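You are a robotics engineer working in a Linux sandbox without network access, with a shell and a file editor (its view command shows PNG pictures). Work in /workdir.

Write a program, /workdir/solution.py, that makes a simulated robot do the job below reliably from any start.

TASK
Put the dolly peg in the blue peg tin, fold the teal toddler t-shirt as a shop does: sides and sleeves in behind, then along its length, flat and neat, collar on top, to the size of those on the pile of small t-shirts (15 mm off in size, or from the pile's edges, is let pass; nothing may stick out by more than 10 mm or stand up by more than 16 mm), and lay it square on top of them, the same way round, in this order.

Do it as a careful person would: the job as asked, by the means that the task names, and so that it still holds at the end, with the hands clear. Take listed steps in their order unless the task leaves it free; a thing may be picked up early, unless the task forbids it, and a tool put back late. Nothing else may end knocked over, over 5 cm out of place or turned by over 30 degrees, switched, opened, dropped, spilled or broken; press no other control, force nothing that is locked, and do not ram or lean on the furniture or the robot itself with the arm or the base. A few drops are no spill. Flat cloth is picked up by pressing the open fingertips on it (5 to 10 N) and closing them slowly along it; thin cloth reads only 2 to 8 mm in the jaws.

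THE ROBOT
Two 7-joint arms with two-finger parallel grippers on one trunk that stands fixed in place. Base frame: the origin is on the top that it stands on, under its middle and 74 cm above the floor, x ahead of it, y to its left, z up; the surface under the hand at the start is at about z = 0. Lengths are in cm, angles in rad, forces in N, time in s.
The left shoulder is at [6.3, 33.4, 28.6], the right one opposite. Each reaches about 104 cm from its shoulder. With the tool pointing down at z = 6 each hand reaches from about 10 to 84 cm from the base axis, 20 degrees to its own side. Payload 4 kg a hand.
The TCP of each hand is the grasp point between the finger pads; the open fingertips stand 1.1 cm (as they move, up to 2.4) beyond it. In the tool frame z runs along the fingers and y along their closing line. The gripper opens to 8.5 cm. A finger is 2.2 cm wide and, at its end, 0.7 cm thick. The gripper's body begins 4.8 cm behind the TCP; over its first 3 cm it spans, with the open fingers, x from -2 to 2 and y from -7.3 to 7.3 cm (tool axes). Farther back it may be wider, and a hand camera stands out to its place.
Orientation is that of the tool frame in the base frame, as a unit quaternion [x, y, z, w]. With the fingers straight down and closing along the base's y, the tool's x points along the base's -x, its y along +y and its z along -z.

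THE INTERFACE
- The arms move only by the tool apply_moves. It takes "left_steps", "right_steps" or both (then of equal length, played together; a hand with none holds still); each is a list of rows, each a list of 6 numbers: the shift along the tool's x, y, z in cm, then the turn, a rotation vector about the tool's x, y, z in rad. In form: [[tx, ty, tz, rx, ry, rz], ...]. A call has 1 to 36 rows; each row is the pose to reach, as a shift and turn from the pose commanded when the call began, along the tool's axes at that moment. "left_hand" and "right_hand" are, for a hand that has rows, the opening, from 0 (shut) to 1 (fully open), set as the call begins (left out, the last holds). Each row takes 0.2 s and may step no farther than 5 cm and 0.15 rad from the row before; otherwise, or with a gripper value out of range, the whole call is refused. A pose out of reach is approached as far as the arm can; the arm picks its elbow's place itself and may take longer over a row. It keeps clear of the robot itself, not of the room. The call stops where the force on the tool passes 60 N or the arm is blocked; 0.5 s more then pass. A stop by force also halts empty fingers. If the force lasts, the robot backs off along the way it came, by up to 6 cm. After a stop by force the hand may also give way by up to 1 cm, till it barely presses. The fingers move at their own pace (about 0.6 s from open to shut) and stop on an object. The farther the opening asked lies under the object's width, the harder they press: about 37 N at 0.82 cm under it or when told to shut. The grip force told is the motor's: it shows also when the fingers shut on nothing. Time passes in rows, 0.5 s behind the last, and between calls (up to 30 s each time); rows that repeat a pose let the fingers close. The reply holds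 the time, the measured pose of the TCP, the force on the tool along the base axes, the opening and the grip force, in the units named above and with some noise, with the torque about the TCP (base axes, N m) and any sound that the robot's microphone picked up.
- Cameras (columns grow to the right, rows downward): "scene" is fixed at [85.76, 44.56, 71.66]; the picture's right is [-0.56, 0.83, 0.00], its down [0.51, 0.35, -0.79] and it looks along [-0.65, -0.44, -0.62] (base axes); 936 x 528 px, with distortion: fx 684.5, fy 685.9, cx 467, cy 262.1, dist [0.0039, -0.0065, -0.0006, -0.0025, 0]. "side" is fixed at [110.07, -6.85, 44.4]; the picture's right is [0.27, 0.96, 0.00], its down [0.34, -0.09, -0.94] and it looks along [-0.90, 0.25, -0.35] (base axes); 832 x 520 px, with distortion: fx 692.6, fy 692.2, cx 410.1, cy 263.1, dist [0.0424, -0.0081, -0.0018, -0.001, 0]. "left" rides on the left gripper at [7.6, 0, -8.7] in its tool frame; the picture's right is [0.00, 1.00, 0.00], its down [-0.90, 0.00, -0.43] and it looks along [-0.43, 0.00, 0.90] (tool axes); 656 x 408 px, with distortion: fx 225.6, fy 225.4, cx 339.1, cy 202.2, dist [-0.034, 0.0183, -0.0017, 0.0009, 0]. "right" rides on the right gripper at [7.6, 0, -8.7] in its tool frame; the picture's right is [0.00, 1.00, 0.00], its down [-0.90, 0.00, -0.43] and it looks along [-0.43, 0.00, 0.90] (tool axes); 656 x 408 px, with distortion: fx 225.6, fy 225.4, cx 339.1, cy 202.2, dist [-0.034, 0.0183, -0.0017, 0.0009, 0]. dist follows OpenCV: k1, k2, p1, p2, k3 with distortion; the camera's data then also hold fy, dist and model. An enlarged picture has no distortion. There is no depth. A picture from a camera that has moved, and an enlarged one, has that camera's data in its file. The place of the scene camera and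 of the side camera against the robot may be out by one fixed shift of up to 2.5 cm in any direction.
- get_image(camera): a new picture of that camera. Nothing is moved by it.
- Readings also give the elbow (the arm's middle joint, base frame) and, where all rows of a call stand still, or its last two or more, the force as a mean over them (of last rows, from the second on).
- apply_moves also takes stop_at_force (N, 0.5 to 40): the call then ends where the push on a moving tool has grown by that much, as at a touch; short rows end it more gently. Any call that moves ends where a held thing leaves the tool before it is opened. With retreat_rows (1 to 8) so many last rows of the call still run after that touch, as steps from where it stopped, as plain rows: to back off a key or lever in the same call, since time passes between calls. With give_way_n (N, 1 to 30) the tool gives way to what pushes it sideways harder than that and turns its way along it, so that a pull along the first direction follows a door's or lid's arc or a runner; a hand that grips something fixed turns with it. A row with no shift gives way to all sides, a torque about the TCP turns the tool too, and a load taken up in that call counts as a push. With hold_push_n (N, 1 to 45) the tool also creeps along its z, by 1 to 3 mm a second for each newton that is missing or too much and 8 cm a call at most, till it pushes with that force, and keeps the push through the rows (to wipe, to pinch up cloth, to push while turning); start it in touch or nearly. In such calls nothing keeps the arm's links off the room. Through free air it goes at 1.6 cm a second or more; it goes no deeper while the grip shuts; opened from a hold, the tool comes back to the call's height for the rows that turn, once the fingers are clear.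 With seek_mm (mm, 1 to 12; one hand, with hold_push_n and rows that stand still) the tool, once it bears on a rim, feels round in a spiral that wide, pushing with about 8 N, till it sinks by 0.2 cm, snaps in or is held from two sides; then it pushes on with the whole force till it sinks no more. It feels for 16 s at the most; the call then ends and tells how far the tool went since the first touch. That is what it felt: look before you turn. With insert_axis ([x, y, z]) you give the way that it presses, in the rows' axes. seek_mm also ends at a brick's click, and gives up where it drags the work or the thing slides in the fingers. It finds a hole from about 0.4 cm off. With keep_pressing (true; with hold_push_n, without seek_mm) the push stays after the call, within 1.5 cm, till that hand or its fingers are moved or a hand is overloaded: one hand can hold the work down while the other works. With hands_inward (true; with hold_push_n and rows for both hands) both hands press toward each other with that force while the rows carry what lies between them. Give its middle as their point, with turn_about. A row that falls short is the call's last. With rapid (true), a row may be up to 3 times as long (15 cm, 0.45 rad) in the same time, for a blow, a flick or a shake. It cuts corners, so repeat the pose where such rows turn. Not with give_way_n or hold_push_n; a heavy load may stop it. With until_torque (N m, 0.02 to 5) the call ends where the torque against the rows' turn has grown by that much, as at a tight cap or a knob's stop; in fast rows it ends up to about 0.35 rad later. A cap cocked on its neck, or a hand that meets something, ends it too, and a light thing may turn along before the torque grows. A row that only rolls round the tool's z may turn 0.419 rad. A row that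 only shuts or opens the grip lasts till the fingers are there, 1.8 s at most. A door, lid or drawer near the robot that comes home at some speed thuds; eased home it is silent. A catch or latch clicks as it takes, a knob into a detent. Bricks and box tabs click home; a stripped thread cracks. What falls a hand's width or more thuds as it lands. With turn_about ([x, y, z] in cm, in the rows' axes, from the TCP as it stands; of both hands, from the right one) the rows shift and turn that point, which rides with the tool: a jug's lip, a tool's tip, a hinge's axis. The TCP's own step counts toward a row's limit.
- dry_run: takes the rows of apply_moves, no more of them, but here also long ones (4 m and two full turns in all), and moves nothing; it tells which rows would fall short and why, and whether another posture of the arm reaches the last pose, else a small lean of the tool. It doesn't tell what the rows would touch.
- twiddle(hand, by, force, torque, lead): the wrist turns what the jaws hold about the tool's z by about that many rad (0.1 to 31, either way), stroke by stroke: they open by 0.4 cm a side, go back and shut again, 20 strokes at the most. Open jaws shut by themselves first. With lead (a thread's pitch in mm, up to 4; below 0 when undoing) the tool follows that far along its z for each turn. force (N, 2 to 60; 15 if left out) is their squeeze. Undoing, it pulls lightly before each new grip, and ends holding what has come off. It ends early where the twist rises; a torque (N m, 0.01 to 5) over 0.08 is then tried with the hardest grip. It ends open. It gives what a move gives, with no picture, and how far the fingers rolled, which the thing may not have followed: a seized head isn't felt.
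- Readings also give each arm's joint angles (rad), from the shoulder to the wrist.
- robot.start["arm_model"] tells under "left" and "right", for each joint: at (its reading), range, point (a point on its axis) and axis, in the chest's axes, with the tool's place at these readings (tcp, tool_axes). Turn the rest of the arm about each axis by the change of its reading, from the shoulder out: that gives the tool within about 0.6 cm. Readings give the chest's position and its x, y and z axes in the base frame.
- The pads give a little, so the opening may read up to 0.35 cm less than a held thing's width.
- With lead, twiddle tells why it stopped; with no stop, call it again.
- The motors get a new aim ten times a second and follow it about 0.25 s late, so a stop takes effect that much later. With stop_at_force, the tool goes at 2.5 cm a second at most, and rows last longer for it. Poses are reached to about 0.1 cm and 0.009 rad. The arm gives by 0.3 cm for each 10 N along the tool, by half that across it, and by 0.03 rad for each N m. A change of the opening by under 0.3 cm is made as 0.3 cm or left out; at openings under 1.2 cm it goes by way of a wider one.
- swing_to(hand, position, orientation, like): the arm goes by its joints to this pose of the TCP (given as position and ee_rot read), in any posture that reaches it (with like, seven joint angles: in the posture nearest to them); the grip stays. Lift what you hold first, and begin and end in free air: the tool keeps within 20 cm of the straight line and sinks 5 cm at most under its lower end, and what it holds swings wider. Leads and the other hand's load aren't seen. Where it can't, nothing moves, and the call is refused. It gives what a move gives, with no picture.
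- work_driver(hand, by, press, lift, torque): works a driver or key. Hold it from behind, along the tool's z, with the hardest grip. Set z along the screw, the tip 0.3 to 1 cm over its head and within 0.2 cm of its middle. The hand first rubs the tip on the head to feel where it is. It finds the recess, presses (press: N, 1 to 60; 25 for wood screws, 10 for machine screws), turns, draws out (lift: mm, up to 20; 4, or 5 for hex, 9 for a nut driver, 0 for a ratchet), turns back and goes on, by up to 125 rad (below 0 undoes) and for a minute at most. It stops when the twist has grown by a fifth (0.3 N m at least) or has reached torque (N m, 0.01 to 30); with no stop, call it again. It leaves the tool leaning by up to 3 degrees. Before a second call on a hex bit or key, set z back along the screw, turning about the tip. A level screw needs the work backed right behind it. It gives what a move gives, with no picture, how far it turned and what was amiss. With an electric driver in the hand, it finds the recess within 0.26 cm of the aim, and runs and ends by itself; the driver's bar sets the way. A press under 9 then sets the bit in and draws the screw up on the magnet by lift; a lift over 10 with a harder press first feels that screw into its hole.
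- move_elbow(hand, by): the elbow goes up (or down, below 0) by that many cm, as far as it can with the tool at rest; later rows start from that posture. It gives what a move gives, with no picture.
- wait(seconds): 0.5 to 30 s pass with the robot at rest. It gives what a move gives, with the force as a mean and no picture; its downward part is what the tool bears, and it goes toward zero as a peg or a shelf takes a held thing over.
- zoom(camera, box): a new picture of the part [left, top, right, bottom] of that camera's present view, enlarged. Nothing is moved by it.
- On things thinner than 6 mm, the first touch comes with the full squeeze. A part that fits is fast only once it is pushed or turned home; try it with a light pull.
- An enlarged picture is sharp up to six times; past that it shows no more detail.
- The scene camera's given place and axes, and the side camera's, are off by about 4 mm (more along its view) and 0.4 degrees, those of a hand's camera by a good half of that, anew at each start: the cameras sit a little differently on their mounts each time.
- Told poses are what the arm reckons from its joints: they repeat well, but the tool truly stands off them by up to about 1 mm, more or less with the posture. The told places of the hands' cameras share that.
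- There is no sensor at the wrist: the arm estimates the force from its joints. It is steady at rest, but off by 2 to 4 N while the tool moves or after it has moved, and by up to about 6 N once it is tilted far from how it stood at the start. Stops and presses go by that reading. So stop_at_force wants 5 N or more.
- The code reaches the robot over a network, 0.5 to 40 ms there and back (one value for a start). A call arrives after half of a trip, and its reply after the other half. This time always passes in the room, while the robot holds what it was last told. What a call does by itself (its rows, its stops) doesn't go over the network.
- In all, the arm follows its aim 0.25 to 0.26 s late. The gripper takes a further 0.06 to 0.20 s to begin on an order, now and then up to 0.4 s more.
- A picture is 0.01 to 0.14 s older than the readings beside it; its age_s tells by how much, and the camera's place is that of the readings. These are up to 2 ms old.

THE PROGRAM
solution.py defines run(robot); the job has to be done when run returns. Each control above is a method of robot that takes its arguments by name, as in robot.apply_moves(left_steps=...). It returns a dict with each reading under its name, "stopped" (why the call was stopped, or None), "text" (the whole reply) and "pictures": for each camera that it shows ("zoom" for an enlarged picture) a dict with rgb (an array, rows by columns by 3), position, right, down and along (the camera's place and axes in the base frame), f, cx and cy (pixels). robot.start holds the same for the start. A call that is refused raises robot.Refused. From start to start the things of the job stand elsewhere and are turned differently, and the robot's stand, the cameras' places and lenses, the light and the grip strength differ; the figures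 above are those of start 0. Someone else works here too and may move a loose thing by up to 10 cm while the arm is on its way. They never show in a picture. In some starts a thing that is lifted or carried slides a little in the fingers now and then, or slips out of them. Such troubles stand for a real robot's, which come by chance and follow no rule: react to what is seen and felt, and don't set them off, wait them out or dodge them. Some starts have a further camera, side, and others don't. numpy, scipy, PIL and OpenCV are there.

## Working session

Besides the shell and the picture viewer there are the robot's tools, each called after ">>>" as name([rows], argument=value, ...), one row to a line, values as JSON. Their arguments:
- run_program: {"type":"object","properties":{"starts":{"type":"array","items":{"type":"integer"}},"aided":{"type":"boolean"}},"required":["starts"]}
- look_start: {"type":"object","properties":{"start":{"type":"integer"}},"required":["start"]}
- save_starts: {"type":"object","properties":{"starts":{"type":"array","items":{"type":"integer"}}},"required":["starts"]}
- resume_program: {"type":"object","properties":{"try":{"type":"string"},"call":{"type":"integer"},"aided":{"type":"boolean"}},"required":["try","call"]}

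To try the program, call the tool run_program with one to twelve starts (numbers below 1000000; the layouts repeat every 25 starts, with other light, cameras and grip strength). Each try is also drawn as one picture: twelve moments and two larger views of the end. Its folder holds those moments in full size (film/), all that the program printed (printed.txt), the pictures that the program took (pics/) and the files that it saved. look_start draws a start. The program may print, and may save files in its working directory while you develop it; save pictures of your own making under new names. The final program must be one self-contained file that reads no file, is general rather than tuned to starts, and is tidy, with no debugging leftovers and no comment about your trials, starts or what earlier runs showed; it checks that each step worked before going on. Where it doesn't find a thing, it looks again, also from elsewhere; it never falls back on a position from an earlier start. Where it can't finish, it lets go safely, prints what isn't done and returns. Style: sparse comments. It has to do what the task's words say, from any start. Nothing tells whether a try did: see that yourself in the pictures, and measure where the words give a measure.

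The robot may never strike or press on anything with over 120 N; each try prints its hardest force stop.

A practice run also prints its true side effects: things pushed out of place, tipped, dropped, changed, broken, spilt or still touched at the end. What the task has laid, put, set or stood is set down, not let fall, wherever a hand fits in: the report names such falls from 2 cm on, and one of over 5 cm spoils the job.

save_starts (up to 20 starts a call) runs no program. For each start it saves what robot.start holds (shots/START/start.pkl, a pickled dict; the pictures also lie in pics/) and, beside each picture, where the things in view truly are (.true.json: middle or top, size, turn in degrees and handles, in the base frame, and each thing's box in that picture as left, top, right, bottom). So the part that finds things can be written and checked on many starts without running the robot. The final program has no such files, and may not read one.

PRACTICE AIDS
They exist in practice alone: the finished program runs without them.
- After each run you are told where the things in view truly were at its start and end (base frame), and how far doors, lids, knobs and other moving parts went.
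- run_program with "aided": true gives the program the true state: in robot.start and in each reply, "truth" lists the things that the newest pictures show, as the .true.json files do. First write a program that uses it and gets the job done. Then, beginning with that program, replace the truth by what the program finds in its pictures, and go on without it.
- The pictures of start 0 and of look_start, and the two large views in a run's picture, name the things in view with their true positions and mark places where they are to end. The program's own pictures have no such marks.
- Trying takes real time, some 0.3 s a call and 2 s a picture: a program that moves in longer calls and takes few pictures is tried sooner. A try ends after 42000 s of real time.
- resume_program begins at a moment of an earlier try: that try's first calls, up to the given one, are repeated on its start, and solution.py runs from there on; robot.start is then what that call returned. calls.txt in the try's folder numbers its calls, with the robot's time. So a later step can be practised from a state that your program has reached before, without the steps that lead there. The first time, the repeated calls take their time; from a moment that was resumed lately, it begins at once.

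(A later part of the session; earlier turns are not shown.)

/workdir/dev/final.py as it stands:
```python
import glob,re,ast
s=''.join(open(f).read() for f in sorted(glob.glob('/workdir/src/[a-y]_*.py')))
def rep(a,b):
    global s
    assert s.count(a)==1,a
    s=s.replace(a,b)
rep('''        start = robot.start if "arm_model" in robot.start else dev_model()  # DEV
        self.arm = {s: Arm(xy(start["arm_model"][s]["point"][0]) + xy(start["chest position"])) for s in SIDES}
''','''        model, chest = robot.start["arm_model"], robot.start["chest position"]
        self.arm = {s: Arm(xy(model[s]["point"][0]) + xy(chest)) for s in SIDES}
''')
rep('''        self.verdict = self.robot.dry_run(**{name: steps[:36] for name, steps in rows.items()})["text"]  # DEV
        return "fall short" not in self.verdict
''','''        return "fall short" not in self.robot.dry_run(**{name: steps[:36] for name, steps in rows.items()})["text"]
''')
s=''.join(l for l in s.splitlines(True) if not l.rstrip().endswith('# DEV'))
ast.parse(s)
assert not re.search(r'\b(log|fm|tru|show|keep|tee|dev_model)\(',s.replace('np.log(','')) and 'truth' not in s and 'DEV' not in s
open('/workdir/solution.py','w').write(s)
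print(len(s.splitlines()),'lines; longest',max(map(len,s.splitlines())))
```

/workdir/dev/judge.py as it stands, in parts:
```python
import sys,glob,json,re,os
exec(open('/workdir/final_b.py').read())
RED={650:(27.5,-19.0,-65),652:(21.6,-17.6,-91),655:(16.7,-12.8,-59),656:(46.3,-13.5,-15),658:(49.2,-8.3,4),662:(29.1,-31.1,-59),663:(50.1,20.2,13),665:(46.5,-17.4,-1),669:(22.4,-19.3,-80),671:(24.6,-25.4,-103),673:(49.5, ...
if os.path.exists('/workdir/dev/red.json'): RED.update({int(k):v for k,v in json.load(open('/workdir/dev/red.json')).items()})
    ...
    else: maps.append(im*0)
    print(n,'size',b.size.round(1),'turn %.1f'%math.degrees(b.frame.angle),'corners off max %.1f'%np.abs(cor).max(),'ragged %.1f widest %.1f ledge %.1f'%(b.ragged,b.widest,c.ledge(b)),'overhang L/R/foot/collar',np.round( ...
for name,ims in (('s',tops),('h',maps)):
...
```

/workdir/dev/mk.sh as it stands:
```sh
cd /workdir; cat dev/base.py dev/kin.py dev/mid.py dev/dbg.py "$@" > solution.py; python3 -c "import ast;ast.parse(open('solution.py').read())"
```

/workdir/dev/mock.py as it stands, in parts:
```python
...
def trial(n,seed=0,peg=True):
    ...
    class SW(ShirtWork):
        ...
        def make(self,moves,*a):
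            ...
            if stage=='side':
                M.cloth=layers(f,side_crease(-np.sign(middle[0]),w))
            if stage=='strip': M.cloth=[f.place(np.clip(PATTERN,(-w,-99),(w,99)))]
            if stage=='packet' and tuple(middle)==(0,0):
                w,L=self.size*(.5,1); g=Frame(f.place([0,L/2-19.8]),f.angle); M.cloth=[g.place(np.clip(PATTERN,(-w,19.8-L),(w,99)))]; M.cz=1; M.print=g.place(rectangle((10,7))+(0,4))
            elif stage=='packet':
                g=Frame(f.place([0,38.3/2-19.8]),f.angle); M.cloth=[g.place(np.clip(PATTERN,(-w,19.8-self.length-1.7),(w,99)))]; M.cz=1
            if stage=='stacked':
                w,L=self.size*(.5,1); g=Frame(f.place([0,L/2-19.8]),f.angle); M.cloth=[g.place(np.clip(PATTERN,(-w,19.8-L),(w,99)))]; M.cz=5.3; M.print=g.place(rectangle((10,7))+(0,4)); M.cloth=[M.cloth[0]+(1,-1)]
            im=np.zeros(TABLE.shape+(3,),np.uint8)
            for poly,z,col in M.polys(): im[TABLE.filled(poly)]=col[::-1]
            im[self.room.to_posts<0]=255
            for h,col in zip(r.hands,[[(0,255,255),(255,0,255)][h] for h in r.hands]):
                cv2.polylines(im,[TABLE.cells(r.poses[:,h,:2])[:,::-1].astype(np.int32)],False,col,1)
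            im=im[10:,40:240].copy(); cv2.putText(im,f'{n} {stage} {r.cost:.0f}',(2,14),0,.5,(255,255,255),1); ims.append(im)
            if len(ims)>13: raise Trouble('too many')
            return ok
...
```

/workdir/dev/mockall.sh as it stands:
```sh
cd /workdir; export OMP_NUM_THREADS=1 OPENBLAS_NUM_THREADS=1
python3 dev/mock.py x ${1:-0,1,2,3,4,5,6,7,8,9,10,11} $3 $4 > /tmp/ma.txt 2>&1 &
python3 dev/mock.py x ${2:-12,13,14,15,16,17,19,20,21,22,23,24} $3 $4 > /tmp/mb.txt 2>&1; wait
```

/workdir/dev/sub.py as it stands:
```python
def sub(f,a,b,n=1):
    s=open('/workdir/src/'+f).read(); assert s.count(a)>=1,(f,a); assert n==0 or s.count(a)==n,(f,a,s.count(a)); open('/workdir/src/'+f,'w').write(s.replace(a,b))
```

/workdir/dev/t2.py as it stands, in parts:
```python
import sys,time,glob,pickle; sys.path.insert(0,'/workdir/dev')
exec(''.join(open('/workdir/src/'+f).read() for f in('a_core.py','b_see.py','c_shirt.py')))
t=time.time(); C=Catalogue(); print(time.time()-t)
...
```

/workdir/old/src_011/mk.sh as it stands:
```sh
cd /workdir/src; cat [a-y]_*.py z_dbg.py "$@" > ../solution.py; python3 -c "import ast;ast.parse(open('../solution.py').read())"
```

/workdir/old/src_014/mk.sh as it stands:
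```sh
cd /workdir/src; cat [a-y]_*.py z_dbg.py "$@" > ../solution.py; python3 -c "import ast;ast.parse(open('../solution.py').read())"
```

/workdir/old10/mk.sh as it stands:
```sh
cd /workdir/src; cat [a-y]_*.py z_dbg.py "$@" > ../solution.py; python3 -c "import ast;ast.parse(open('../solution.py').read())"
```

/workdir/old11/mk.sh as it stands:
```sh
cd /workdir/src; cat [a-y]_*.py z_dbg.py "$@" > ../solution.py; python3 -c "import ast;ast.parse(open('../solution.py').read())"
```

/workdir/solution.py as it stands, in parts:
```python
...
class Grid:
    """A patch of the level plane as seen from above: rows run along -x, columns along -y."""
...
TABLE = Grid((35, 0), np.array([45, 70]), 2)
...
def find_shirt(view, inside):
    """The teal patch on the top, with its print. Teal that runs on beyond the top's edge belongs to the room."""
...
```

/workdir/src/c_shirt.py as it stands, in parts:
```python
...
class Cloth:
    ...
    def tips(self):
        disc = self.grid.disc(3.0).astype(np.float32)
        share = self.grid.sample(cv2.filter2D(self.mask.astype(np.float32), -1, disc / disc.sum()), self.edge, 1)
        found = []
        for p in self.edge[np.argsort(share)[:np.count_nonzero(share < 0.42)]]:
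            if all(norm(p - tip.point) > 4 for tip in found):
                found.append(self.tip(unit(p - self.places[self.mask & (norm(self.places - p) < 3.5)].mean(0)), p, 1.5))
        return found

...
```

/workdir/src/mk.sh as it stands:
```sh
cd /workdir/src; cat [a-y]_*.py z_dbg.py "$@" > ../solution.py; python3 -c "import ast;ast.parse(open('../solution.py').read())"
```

>>> resume_program(try="047_start717", call=120, aided=true)

```text
start 717: the program crashed; ended at 254 s after 1 calls; force stops 0; side effects: duck tee is still touched; picture: runs/048_start717/film.png
truly, at the start (base frame, cm): dolly peg middle [40.7, -11.6, 0.8], turned -38.0 degrees; peg tin top [40.7, 2.8, 0.4], turned 115.0 degrees; teal toddler t-shirt middle [15.0, 8.9, 2.3], its own corners (two of the hem, then the upper outer ends) [[11.1, 0.7, 0.2], [20.1, 2.6, 1.5], [25.4, 7.9, 1.1], [4.9, 12.4, 0.1]], the middle of its top edge [24.3, 15.3, 1.5], 24% lying open; blue peg tin middle [40.7, 2.8, 1.8], turned 115.0 degrees; folded red t-shirt middle [19.4, -14.5, 3.0], turned -59.0 degrees; folded cream t-shirt middle [20.1, -15.0, 1.0], turned -61.0 degrees
truly, at the end (base frame, cm): dolly peg middle [19.3, 36.5, 1.2], turned -48.0 degrees; peg tin top [19.1, 37.1, 0.4], turned 131.0 degrees; teal toddler t-shirt middle [22.4, 10.2, 1.9], its own corners (two of the hem, then the upper outer ends) [[15.3, 0.6, 0.4], [1.3, 15.4, 8.1], [23.5, 11.8, 0.7], [31.8, 10.4, 0.1]], the middle of its top edge [37.5, 5.8, 0.2], 42% lying open; blue peg tin middle [19.1, 37.1, 1.8], turned 131.0 degrees; green tape gun middle [-18.6, 36.8, 2.9], turned 50.0 degrees; folded red t-shirt middle [19.4, -14.5, 3.0], turned -59.0 degrees; folded cream t-shirt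 middle [20.1, -15.0, 1.0], turned -61.0 degrees
stopped in row 3 (left hand): the held thing left the tool; the commanded pose is now the measured one time: 254.2
left_position: [40.31, 12.67, 11.6]
left_ee_rot: [-0.273, 0.962, 0.002, -0.001]
left_ft_force: [1.9, -2.0, -2.7]
left_moment: [-0.1, -0.01, -0.06]
left_width: 0.0
left_gripper_force: 19.2
left_joint angles: [0.073, 0.572, -0.658, 1.925, 0.476, 0.808, 1.595]
left_elbow: [28.48, 32.01, 64.18]
right_position: [1.61, 15.4, 11.78]
right_ee_rot: [1.0, -0.027, -0.003, 0.002]
right_ft_force: [0.7, 0.1, 0.2]
right_moment: [-0.04, -0.03, 0.13]
right_width: 0.25
right_gripper_force: 4.5
right_joint angles: [1.758, 0.621, 0.161, 1.648, -0.131, 0.887, -1.597]
right_elbow: [2.01, -8.82, 62.79]
left joints allow a turn about the tool's z of: [2.094, -5.76]
right joints allow a turn about the tool's z of: [1.571, -5.585]
chest position: [0.0, -0.03, 28.58]
chest axes: [[1.0, 0.0, 0.0], [0.0, 1.0, 0.0], [0.0, 0.0, 1.0]]
stopped in row 3 (left hand): the held thing left the tool; the commanded
Traceback (most recent call last):
  File "solution.py", line 1819, in run
    print(held,[fm(b.cmd[s]) for s in SIDES], W.room.middle(W.room.to_low,Planner.HOME))
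                ^^
NameError: name 'fm' is not defined
```

```bash
cd /workdir && printf '\ndef fm(a,n=1): return np.round(a,n).tolist()\n' >> src/x7.txt && sh src/mk.sh x7.txt; grep -hE "done|TROUBLE|Error" /tmp/ma.txt /tmp/mb.txt
```

```text
2 TROUBLE too many calls 309 sim 508 cpu 119
16 TROUBLE too many calls 331 sim 548 cpu 105
11 TROUBLE too many calls 326 sim 543 cpu 106
8 TROUBLE too many calls 347 sim 527 cpu 117
23 TROUBLE too many calls 347 sim 539 cpu 110
14 TROUBLE too many calls 324 sim 533 cpu 106
```

>>> resume_program(try="047_start717", call=120, aided=true)

```text
start 717: the program ran to its end; ended at 278 s after 9 calls; force stops 0; side effects: none; picture: runs/049_start717/film.png
truly, at the start (base frame, cm): dolly peg middle [40.7, -11.6, 0.8], turned -38.0 degrees; peg tin top [40.7, 2.8, 0.4], turned 115.0 degrees; teal toddler t-shirt middle [15.0, 8.9, 2.3], its own corners (two of the hem, then the upper outer ends) [[11.1, 0.7, 0.2], [20.1, 2.6, 1.5], [25.4, 7.9, 1.1], [4.9, 12.4, 0.1]], the middle of its top edge [24.3, 15.3, 1.5], 24% lying open; blue peg tin middle [40.7, 2.8, 1.8], turned 115.0 degrees; folded red t-shirt middle [19.4, -14.5, 3.0], turned -59.0 degrees; folded cream t-shirt middle [20.1, -15.0, 1.0], turned -61.0 degrees
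truly, at the end (base frame, cm): dolly peg middle [19.3, 36.5, 1.2], turned -48.0 degrees; peg tin top [19.1, 37.1, 0.4], turned 131.0 degrees; teal toddler t-shirt middle [17.9, 13.2, 2.6], its own corners (two of the hem, then the upper outer ends) [[26.9, 10.9, 1.9], [20.0, 13.1, 6.0], [16.4, 9.3, 0.1], [14.0, 14.4, 0.1]], the middle of its top edge [24.9, 16.9, 0.2], 19% lying open; blue peg tin middle [19.1, 37.1, 1.8], turned 131.0 degrees; folded red t-shirt middle [19.4, -14.5, 3.0], turned -59.0 degrees; folded cream t-shirt middle [20.1, -15.0, 1.0], turned -61.0 degrees
stopped in row 3 (left hand): the held thing left the tool; the commanded pose is now the measured one time: 254.2
left_position: [40.31, 12.67, 11.6]
left_ee_rot: [-0.273, 0.962, 0.002, -0.001]
left_ft_force: [1.9, -2.0, -2.7]
left_moment: [-0.1, -0.01, -0.06]
left_width: 0.0
left_gripper_force: 19.2
left_joint angles: [0.073, 0.572, -0.658, 1.925, 0.476, 0.808, 1.595]
left_elbow: [28.48, 32.01, 64.18]
right_position: [1.61, 15.4, 11.78]
right_ee_rot: [1.0, -0.027, -0.003, 0.002]
right_ft_force: [0.7, 0.1, 0.2]
right_moment: [-0.04, -0.03, 0.13]
right_width: 0.25
right_gripper_force: 4.5
right_joint angles: [1.758, 0.621, 0.161, 1.648, -0.131, 0.887, -1.597]
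right_elbow: [2.01, -8.82, 62.79]
left joints allow a turn about the tool's z of: [2.094, -5.76]
right joints allow a turn about the tool's z of: [1.571, -5.585]
chest position: [0.0, -0.03, 28.58]
chest axes: [[1.0, 0.0, 0.0], [0.0, 1.0, 0.0], [0.0, 0.0, 1.0]]
stopped in row 3 (left hand): the held thing left the tool; the commanded
['right'] [[40.3, 12.7, 9.2, 0.6, -0.0, 0.0], [1.6, 15.4, 9.4, 3.1, -0.0, -0.0]] [19.75 13.25]
True
```

```bash
cd /workdir && sed -i 's/M.cz=5.3; M.print=g.place(rectangle((10,7))+(0,4))/M.cz=5.3; M.print=g.place(rectangle((10,7))+(0,6.4))/' dev/mock.py && python3 dev/final.py && cp solution.py final_d.py && sed -i 's/final_b.py/final_d.py/; s/ledge %.1f/ledge %.1f out %.1f/; s/c.ledge(b))/c.ledge(b),c.sticks_out(b))/' dev/judge.py && python3 dev/judge.py 047 | cut -c1-150; timeout 400 sh dev/mockall.sh 2,16,11 8,23,14; grep -hE "done|TROUBLE|Error" /tmp/ma.txt /tmp/mb.txt
```

```text
1755 lines; longest 147
2 done calls 197 sim 274 cpu 65
16 done calls 257 sim 379 cpu 65
11 done calls 254 sim 378 cpu 69
8 done calls 255 sim 332 cpu 71
23 done calls 252 sim 339 cpu 66
14 done calls 255 sim 357 cpu 70Traceback (most recent call last):
  File "/workdir/dev/judge.py", line 21, in <module>
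    m=find_shirt(v)
TypeError: find_shirt() missing 1 required positional argument: 'inside'
```

View /workdir/runs/049_start717/film.png

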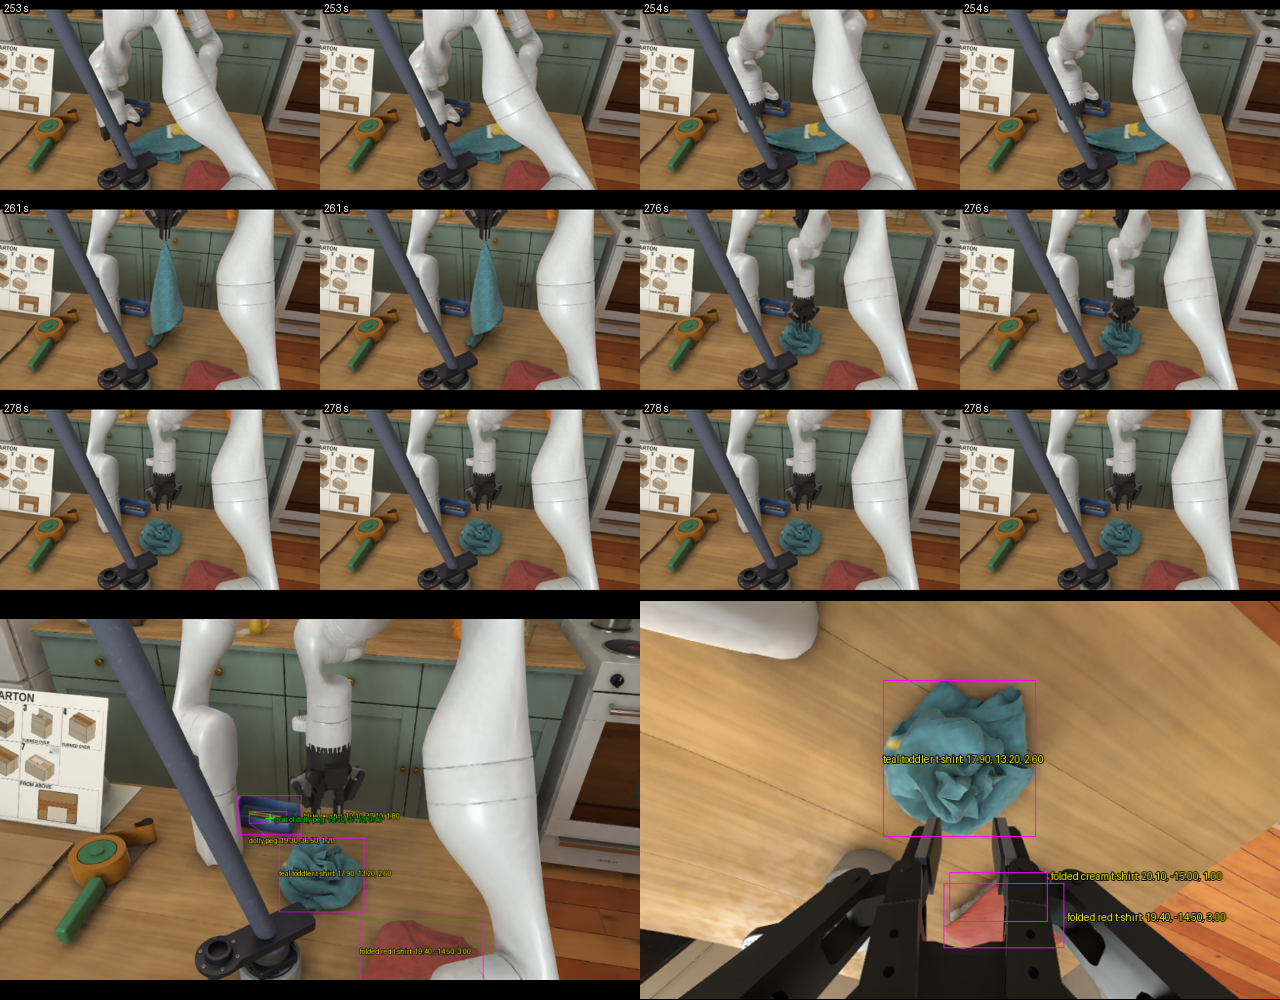

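```bash
cd /workdir && cat > /tmp/e.py <<'E'
exec(open('dev/sub.py').read())
sub('c_shirt.py','np.count_nonzero(share < 0.42)','np.count_nonzero(share < max(0.42, share.min() + 0.03))')
E
python3 /tmp/e.py && python3 dev/final.py && cp solution.py final_d.py && python3 - <<'E'
s=open('/workdir/dev/judge.py').read()
s=s.replace("RED={650","_fs=find_shirt\nTABLE=Grid((0,0),80,1)\ndef find_shirt(v): return _fs(v,np.full(TABLE.shape,99.))\nRED={650",1)
open('/workdir/dev/judge.py','w').write(s)
E
python3 dev/judge.py 047 | cut -c1-100; python3 dev/judge.py 046 | cut -c1-100; cat src/f_peg.py; python3 -m pyflakes solution.py 2>&1 | head
```

```text
1755 lines; longest 147
700 size [17.6 19.8] turn 2.6 corners off max 1.3 ragged 0.4 widest 18.1 ledge -0.2 out 0.0 overhang
705 size [16.6 19.7] turn -0.3 corners off max 1.0 ragged 0.5 widest 17.3 ledge -0.2 out -0.0 overha
706 size [17.3 20.6] turn -1.3 corners off max 1.1 ragged 0.3 widest 17.5 ledge -0.2 out 0.4 overhan
708 size [17.5 21. ] turn -3.0 corners off max 1.2 ragged 0.4 widest 18.3 ledge 0.7 out 0.7 overhang
711 size [17.5 20.6] turn -0.3 corners off max 0.5 ragged 0.5 widest 18.6 ledge -0.2 out -0.2 overha
714 size [17.9 19.6] turn 2.5 corners off max 0.6 ragged 0.3 widest 18.4 ledge -0.2 out 1.9 overhang
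716 size [17.9 19.9] turn 1.1 corners off max 0.4 ragged 0.3 widest 18.4 ledge -0.2 out 0.3 overhang
717 no shirt in last zoom
719 size [18.4 19.7] turn 2.3 corners off max 0.8 ragged 0.4 widest 18.9 ledge -0.2 out 0.7 overhang
721 size [17.8 20.9] turn 0.2 corners off max 1.4 ragged 0.7 widest 18.7 ledge 0.6 out 0.6 overhang 
722 size [17.3 19.9] turn -1.0 corners off max 0.8 ragged 0.3 widest 17.8 ledge -0.2 out 0.2 overhan
723 size [17.2 20.7] turn 3.6 corners off max 1.2 ragged 0.2 widest 17.5 ledge -0.2 out 0.5 overhang
676 size [16.9 19.1] turn -2.2 corners off max 1.2 ragged 0.3 widest 17.4 ledge -0.2 out 1.0 overhan
678 size [18.  19.7] turn 1.6 corners off max 0.9 ragged 0.3 widest 18.6 ledge -0.2 out 0.5 overhang
679 size [17.7 20.6] turn -0.8 corners off max 0.7 ragged 0.7 widest 18.6 ledge -0.2 out 0.1 overhan
682 size [17.7 20.1] turn 2.4 corners off max 1.1 ragged 0.2 widest 18.0 ledge -0.2 out 0.3 overhang
684 size [17.7 20.2] turn -1.1 corners off max 0.6 ragged 0.2 widest 18.0 ledge -0.2 out 0.4 overhan
685 size [17.8 19.8] turn -0.6 corners off max 0.7 ragged 0.6 widest 18.9 ledge -0.2 out -0.0 overha
686 size [17.4 20. ] turn -0.8 corners off max 0.8 ragged 1.1 widest 18.9 ledge -0.2 out -0.1 overha
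689 size [17.1 19.3] turn -1.9 corners off max 1.3 ragged 0.5 widest 17.9 ledge 0.6 out 0.9 overhang
691 no shirt in last zoom
692 size [17.8 20.4] turn 0.0 corners off max 0.3 ragged 0.6 widest 18.8 ledge -0.2 out 0.0 overhang
693 size [17.9 20.1] turn -0.6 corners off max 0.4 ragged 0.8 widest 18.9 ledge 0.7 out 0.7 overhang
695 size [17.5 20.5] turn -2.7 corners off max 0.9 ragged 0.3 widest 18.1 ledge -0.2 out 0.3 overhan


class PegWork:
    """Puts the peg in the tin."""

    SURE, HOVER, GRASP_Z = 0.24, 13.0, 0.3

    def __init__(self, worker):
        self.worker, self.bot, self.room = worker, worker.bot, worker.room

    def run(self, shots):
        for _ in range(5):
            self.worker.locate("tin", find_tin)
            peg = self.seek(shots)
            if peg and self.move(peg) and self.in_tin():
                return
            shots = self.worker.survey()
            if self.in_tin():
                return
        raise Trouble("the peg could not be put in the tin")

    def seek(self, shots):
        """Tries the likeliest places in the wide views from close by."""
        grid = Grid((40, 0), np.array([36, 58]), 4)
        places = grid.all_places()
        within = TABLE.sample(np.minimum(self.room.inside, self.room.to_low), places, -9) > 0.5
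        views = [self.worker.view(shot, grid, 1.0) for shot in shots]
        for _ in range(4):
            guess = max((find_peg(view, within) for view in views), key=lambda found: found[1])[0].centre
            peg, contrast = find_peg(self.worker.closeup(self.worker.look(guess, 45), guess, 15, 1.0), True)
            if contrast > self.SURE:
                return peg
            within &= norm(places - guess) > 8
        return None

    def routes(self, peg):
        """From a place along the peg to the tin, with the peg along the tin's length."""
        tin, paths, costs = self.room.tin.frame, [], []
        for offset, half in itertools.product((0.5, -1.5, 2.5), (0, math.pi)):
            start, yaw = peg.place([0, offset]), peg.angle + wrap(tin.angle + half - peg.angle)
            end = tin.centre + along(yaw) * offset
            keys = [pose(start, z, peg.angle) for z in (self.HOVER, self.GRASP_Z, self.HOVER)]
            keys += [pose((start + end) / 2, 18, (peg.angle + yaw) / 2), pose(end, 18, yaw), pose(end, 5, yaw)]
            paths.append(keys)
            costs.append(0.3 * abs(offset) + 0.3 * abs(yaw - peg.angle) + max(0, 4.5 - TABLE.sample(self.room.to_low, [start], 99)[0]))
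        routes = self.worker.planner.routes(list(np.swapaxes(paths, 0, 1)[:, :, None]), costs)
        return sorted(routes, key=lambda route: route.cost + 3 * (SIDES[route.hands[0]] not in self.worker.eyes))

    def sight(self, side, centre, z):
        return self.worker.view(Shot(side, self.bot.picture(side)), Grid(centre, 18, 8), z)

    def move(self, peg):
        for _ in range(4):
            route = self.worker.approach(self.routes(peg), 3.4)
            if not route:
                return False
            (side, poses), = by_side(route.poses, route.hands).items()
            if side not in self.worker.eyes:
                break
            before, (peg, contrast) = peg, find_peg(self.sight(side, peg.centre, 1.0), True)
            if contrast < self.SURE:
                return False
            poses[:3, :2] += peg.centre - before.centre
            if norm(peg.centre - before.centre) < 1.2 and abs(wrap(peg.angle - before.angle)) < 0.2:
                break
        if self.bot.go({side: [raised(poses[1], 5)]}):
            self.bot.go({side: [raised(poses[1], norm(poses[1, 4:]))]}, step=1.5)
            self.bot.grip({side: 0.9})
        carried = self.held(side) and self.bot.go({side: poses[2:5]}) and self.held(side)
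        if carried:
            self.set_down(side, poses[5])
        else:
            self.worker.lower([side])
        self.worker.let_go([side], 2.6)
        return carried

    def held(self, side):
        return 1.0 < self.bot.width(side) < 2

    def set_down(self, side, target):
        """Follows the tin if it has been moved, and lowers the peg till it touches the floor."""
        for _ in range(3):
            old = self.room.tin.frame
            self.room.follow(self.sight(side, old.centre, 3.3), 1.5)
            new = self.room.tin.frame
            if new is old:
                break
            target = pose(target[:2] + new.centre - old.centre, 5, target[3] + wrap(2 * (new.angle - old.angle)) / 2, target[4:])
            self.bot.go({side: [raised(target, 13)]})
        if self.bot.go({side: [target, raised(target, -2.5)]}, step=2.5):
            self.bot.go({side: [raised(target, -4.8)]}, step=0.5, stop_at_force=6)

    def in_tin(self):
        tin, view = self.worker.locate("tin", find_tin)
        inner = view.grid.filled(tin.frame.place(rectangle(tin.size - 1.5)))
        return view.grid.area(view.grid.opened(inner & (view.v < 0.25) & (view.light > 0.4), 0.15)) > 4


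class TinWork:
    """Sets the tin aside if it stands where the shirt is to be spread, and puts it back."""

    GRIP_Z, CLEARANCE, ELBOW_ROOM = 1.9, 0.7, 33.0

    def __init__(self, peg):
        self.peg, self.worker, self.bot, self.room = peg, peg.worker, peg.bot, peg.room
        self.home, self.size = self.room.tin
        self.outline, self.aside = dense(rectangle(self.size), 2.5), False

    def set_aside(self):
        def crowding(frames):
            near = self.ELBOW_ROOM - norm(frames.place(self.outline) - middle)
            return np.mean(np.maximum(0, near) ** 2 + 0.4 * np.maximum(0, near + 14), -1)

        room = self.room
        middle = room.middle(room.to_pile, Planner.HOME)
        log('        tin crowding', fm(middle), fm(crowding(room.tin.frame))) if not self.aside else 0  # DEV
        if self.aside or crowding(room.tin.frame) < 60:
            return False
        self.aside = True
        self.bring(self.worker.planner.chance.uniform((0, -65, -1.2), (72, 65, 1.2), (40000, 3)), crowding, 1.8)
        return True

    def put_back(self):
        def miss(frames):
            return 10 * np.mean(norm(frames.place(self.outline) - self.home.place(self.outline)) ** 2, -1)

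        for spread in (1, 8, 1, 16, 1, 24, 1) * self.aside:
            spots = self.worker.planner.chance.normal((*self.home.centre, 0), (spread, spread, 0.1 * spread ** 0.5), (200, 3))
            self.aside = bool(miss(self.bring(spots, miss, -1.0)) > 100)
            if not self.aside:
                break
        if self.aside:
            raise Trouble("the tin could not be put back")

    def bring(self, spots, judge, margin):
        """Takes the tin to the best of the spots (x, y, turn from home) while that is worth it; gives where it then is."""
        for tries_left in range(4, -1, -1):
            if not self.peg.in_tin():
                self.peg.run(self.worker.survey())
            centre, angle = self.room.tin.frame
            start = Frame(centre, self.home.angle + wrap(2 * (angle - self.home.angle)) / 2)
            routes = self.routes(start, spots, judge, margin) if tries_left and judge(start) > 15 else []
            log('        tin', fm(judge(start)), len(routes), routes and (routes[0].hands, fm(routes[0].cost), fm(routes[0].poses[-1, routes[0].hands[0]], 2), fm(routes[0].poses[2:, routes[0].hands[0], 2].max())))  # DEV
            if not routes or judge(start) < routes[0].cost + 10:
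                return start
            self.move(routes)

    def surroundings(self):
        """The room without the tin, and with the shirt as one of its low things."""
        shirt = find_shirt(self.worker.view(self.worker.look(STATIONS[2]), TABLE, 3.0), self.room.inside)
        room = copy.copy(self.room)
        room.to_low = room.to_pile
        if shirt is not None:
            room.to_low = np.minimum(room.to_pile, -TABLE.depth(shirt))
            room.LOW = 9.5 if (room.to_pile[shirt] < -4).any() else 6.3
        return room

    def routes(self, start, spots, judge, margin):
        """Straight to a spot, held by the middle of a wall, and barely lifted unless something lies in the way."""
        def least(field):
            return TABLE.sample(field, frames.place(self.outline), -9).min(-1)

        room, t = self.surroundings(), np.linspace(0, 1, 9)[:, None, None]
        frames = Frame(spots[:, None, :2], self.home.angle + spots[:, 2:])
        free = least(np.min([room.inside, room.to_posts - 1, room.to_low - 1, room.to_others - 2], 0)) > margin
        goals = Frame(frames.centre[free], frames.angle[free])
        frames = Frame(start.centre + (goals.centre - start.centre) * t[..., None], start.angle + (goals.angle - start.angle) * t)
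        lifts = self.CLEARANCE + room.LOW * ndimage.maximum_filter1d(least(room.to_low) < 0.7, 3, 0)
        unsafe = (least(np.minimum(room.to_posts, room.to_others)) < margin + 1.3) | (least(room.inside) < -3)
        costs = judge(goals) + 0.1 * norm(goals.centre - start.centre)[:, 0] + 10 * lifts.max(0) + 1000 * unsafe.any(0)
        best = np.argsort(costs + self.worker.planner.chance.uniform(0, 30, len(costs)))[:200]
        frames, lifts, costs = Frame(frames.centre[:, best], frames.angle[:, best]), lifts[:, best], costs[best]
        walls, leans = np.array(list(itertools.product(range(4), (0, 0.3, -0.3, 0.55, -0.55)))).T
        yaws = frames.angle + walls * math.pi / 2
        points = frames.place(along(walls * math.pi / 2) * (self.size / 2 - 0.3))
        held = pose(points, self.GRIP_Z + LEAN_RISE * np.abs(leans), yaws, along(yaws) * leans[:, None])[..., None, :]
        keys = [raised(held[0], 10), held[0], *(held + pose((0, 0), lifts[..., None, None], 0)), raised(held[-1], self.CLEARANCE)]
        routes = Planner(self.bot.arm, room).rigid_routes(keys, costs[:, None] + 10 * leans ** 2 + walls % 2) if len(best) else []
        return [route for route in routes if route.cost < 1000]

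    def move(self, routes):
        route = self.worker.approach(routes[:200], 4.0)
        if route:
            (side, poses), = by_side(route.poses, route.hands).items()
            if self.bot.go({side: [raised(poses[1], 3)]}) and self.bot.go({side: [poses[1]]}, step=0.8, stop_at_force=12):
                self.bot.grip({side: 0})
                show(self.bot, 'tin gripped')  # DEV
                if self.bot.width(side) < 2 and self.bot.go({side: poses[2:]}, step=3):
                    self.bot.go({side: [raised(poses[-1], -self.CLEARANCE - 0.2)]}, step=0.4, stop_at_force=8)
                show(self.bot, f"tin down {tru(self.bot).get('blue peg tin')}")  # DEV
            self.worker.let_go([side], 2.4)
python3.13: No module named pyflakes
```

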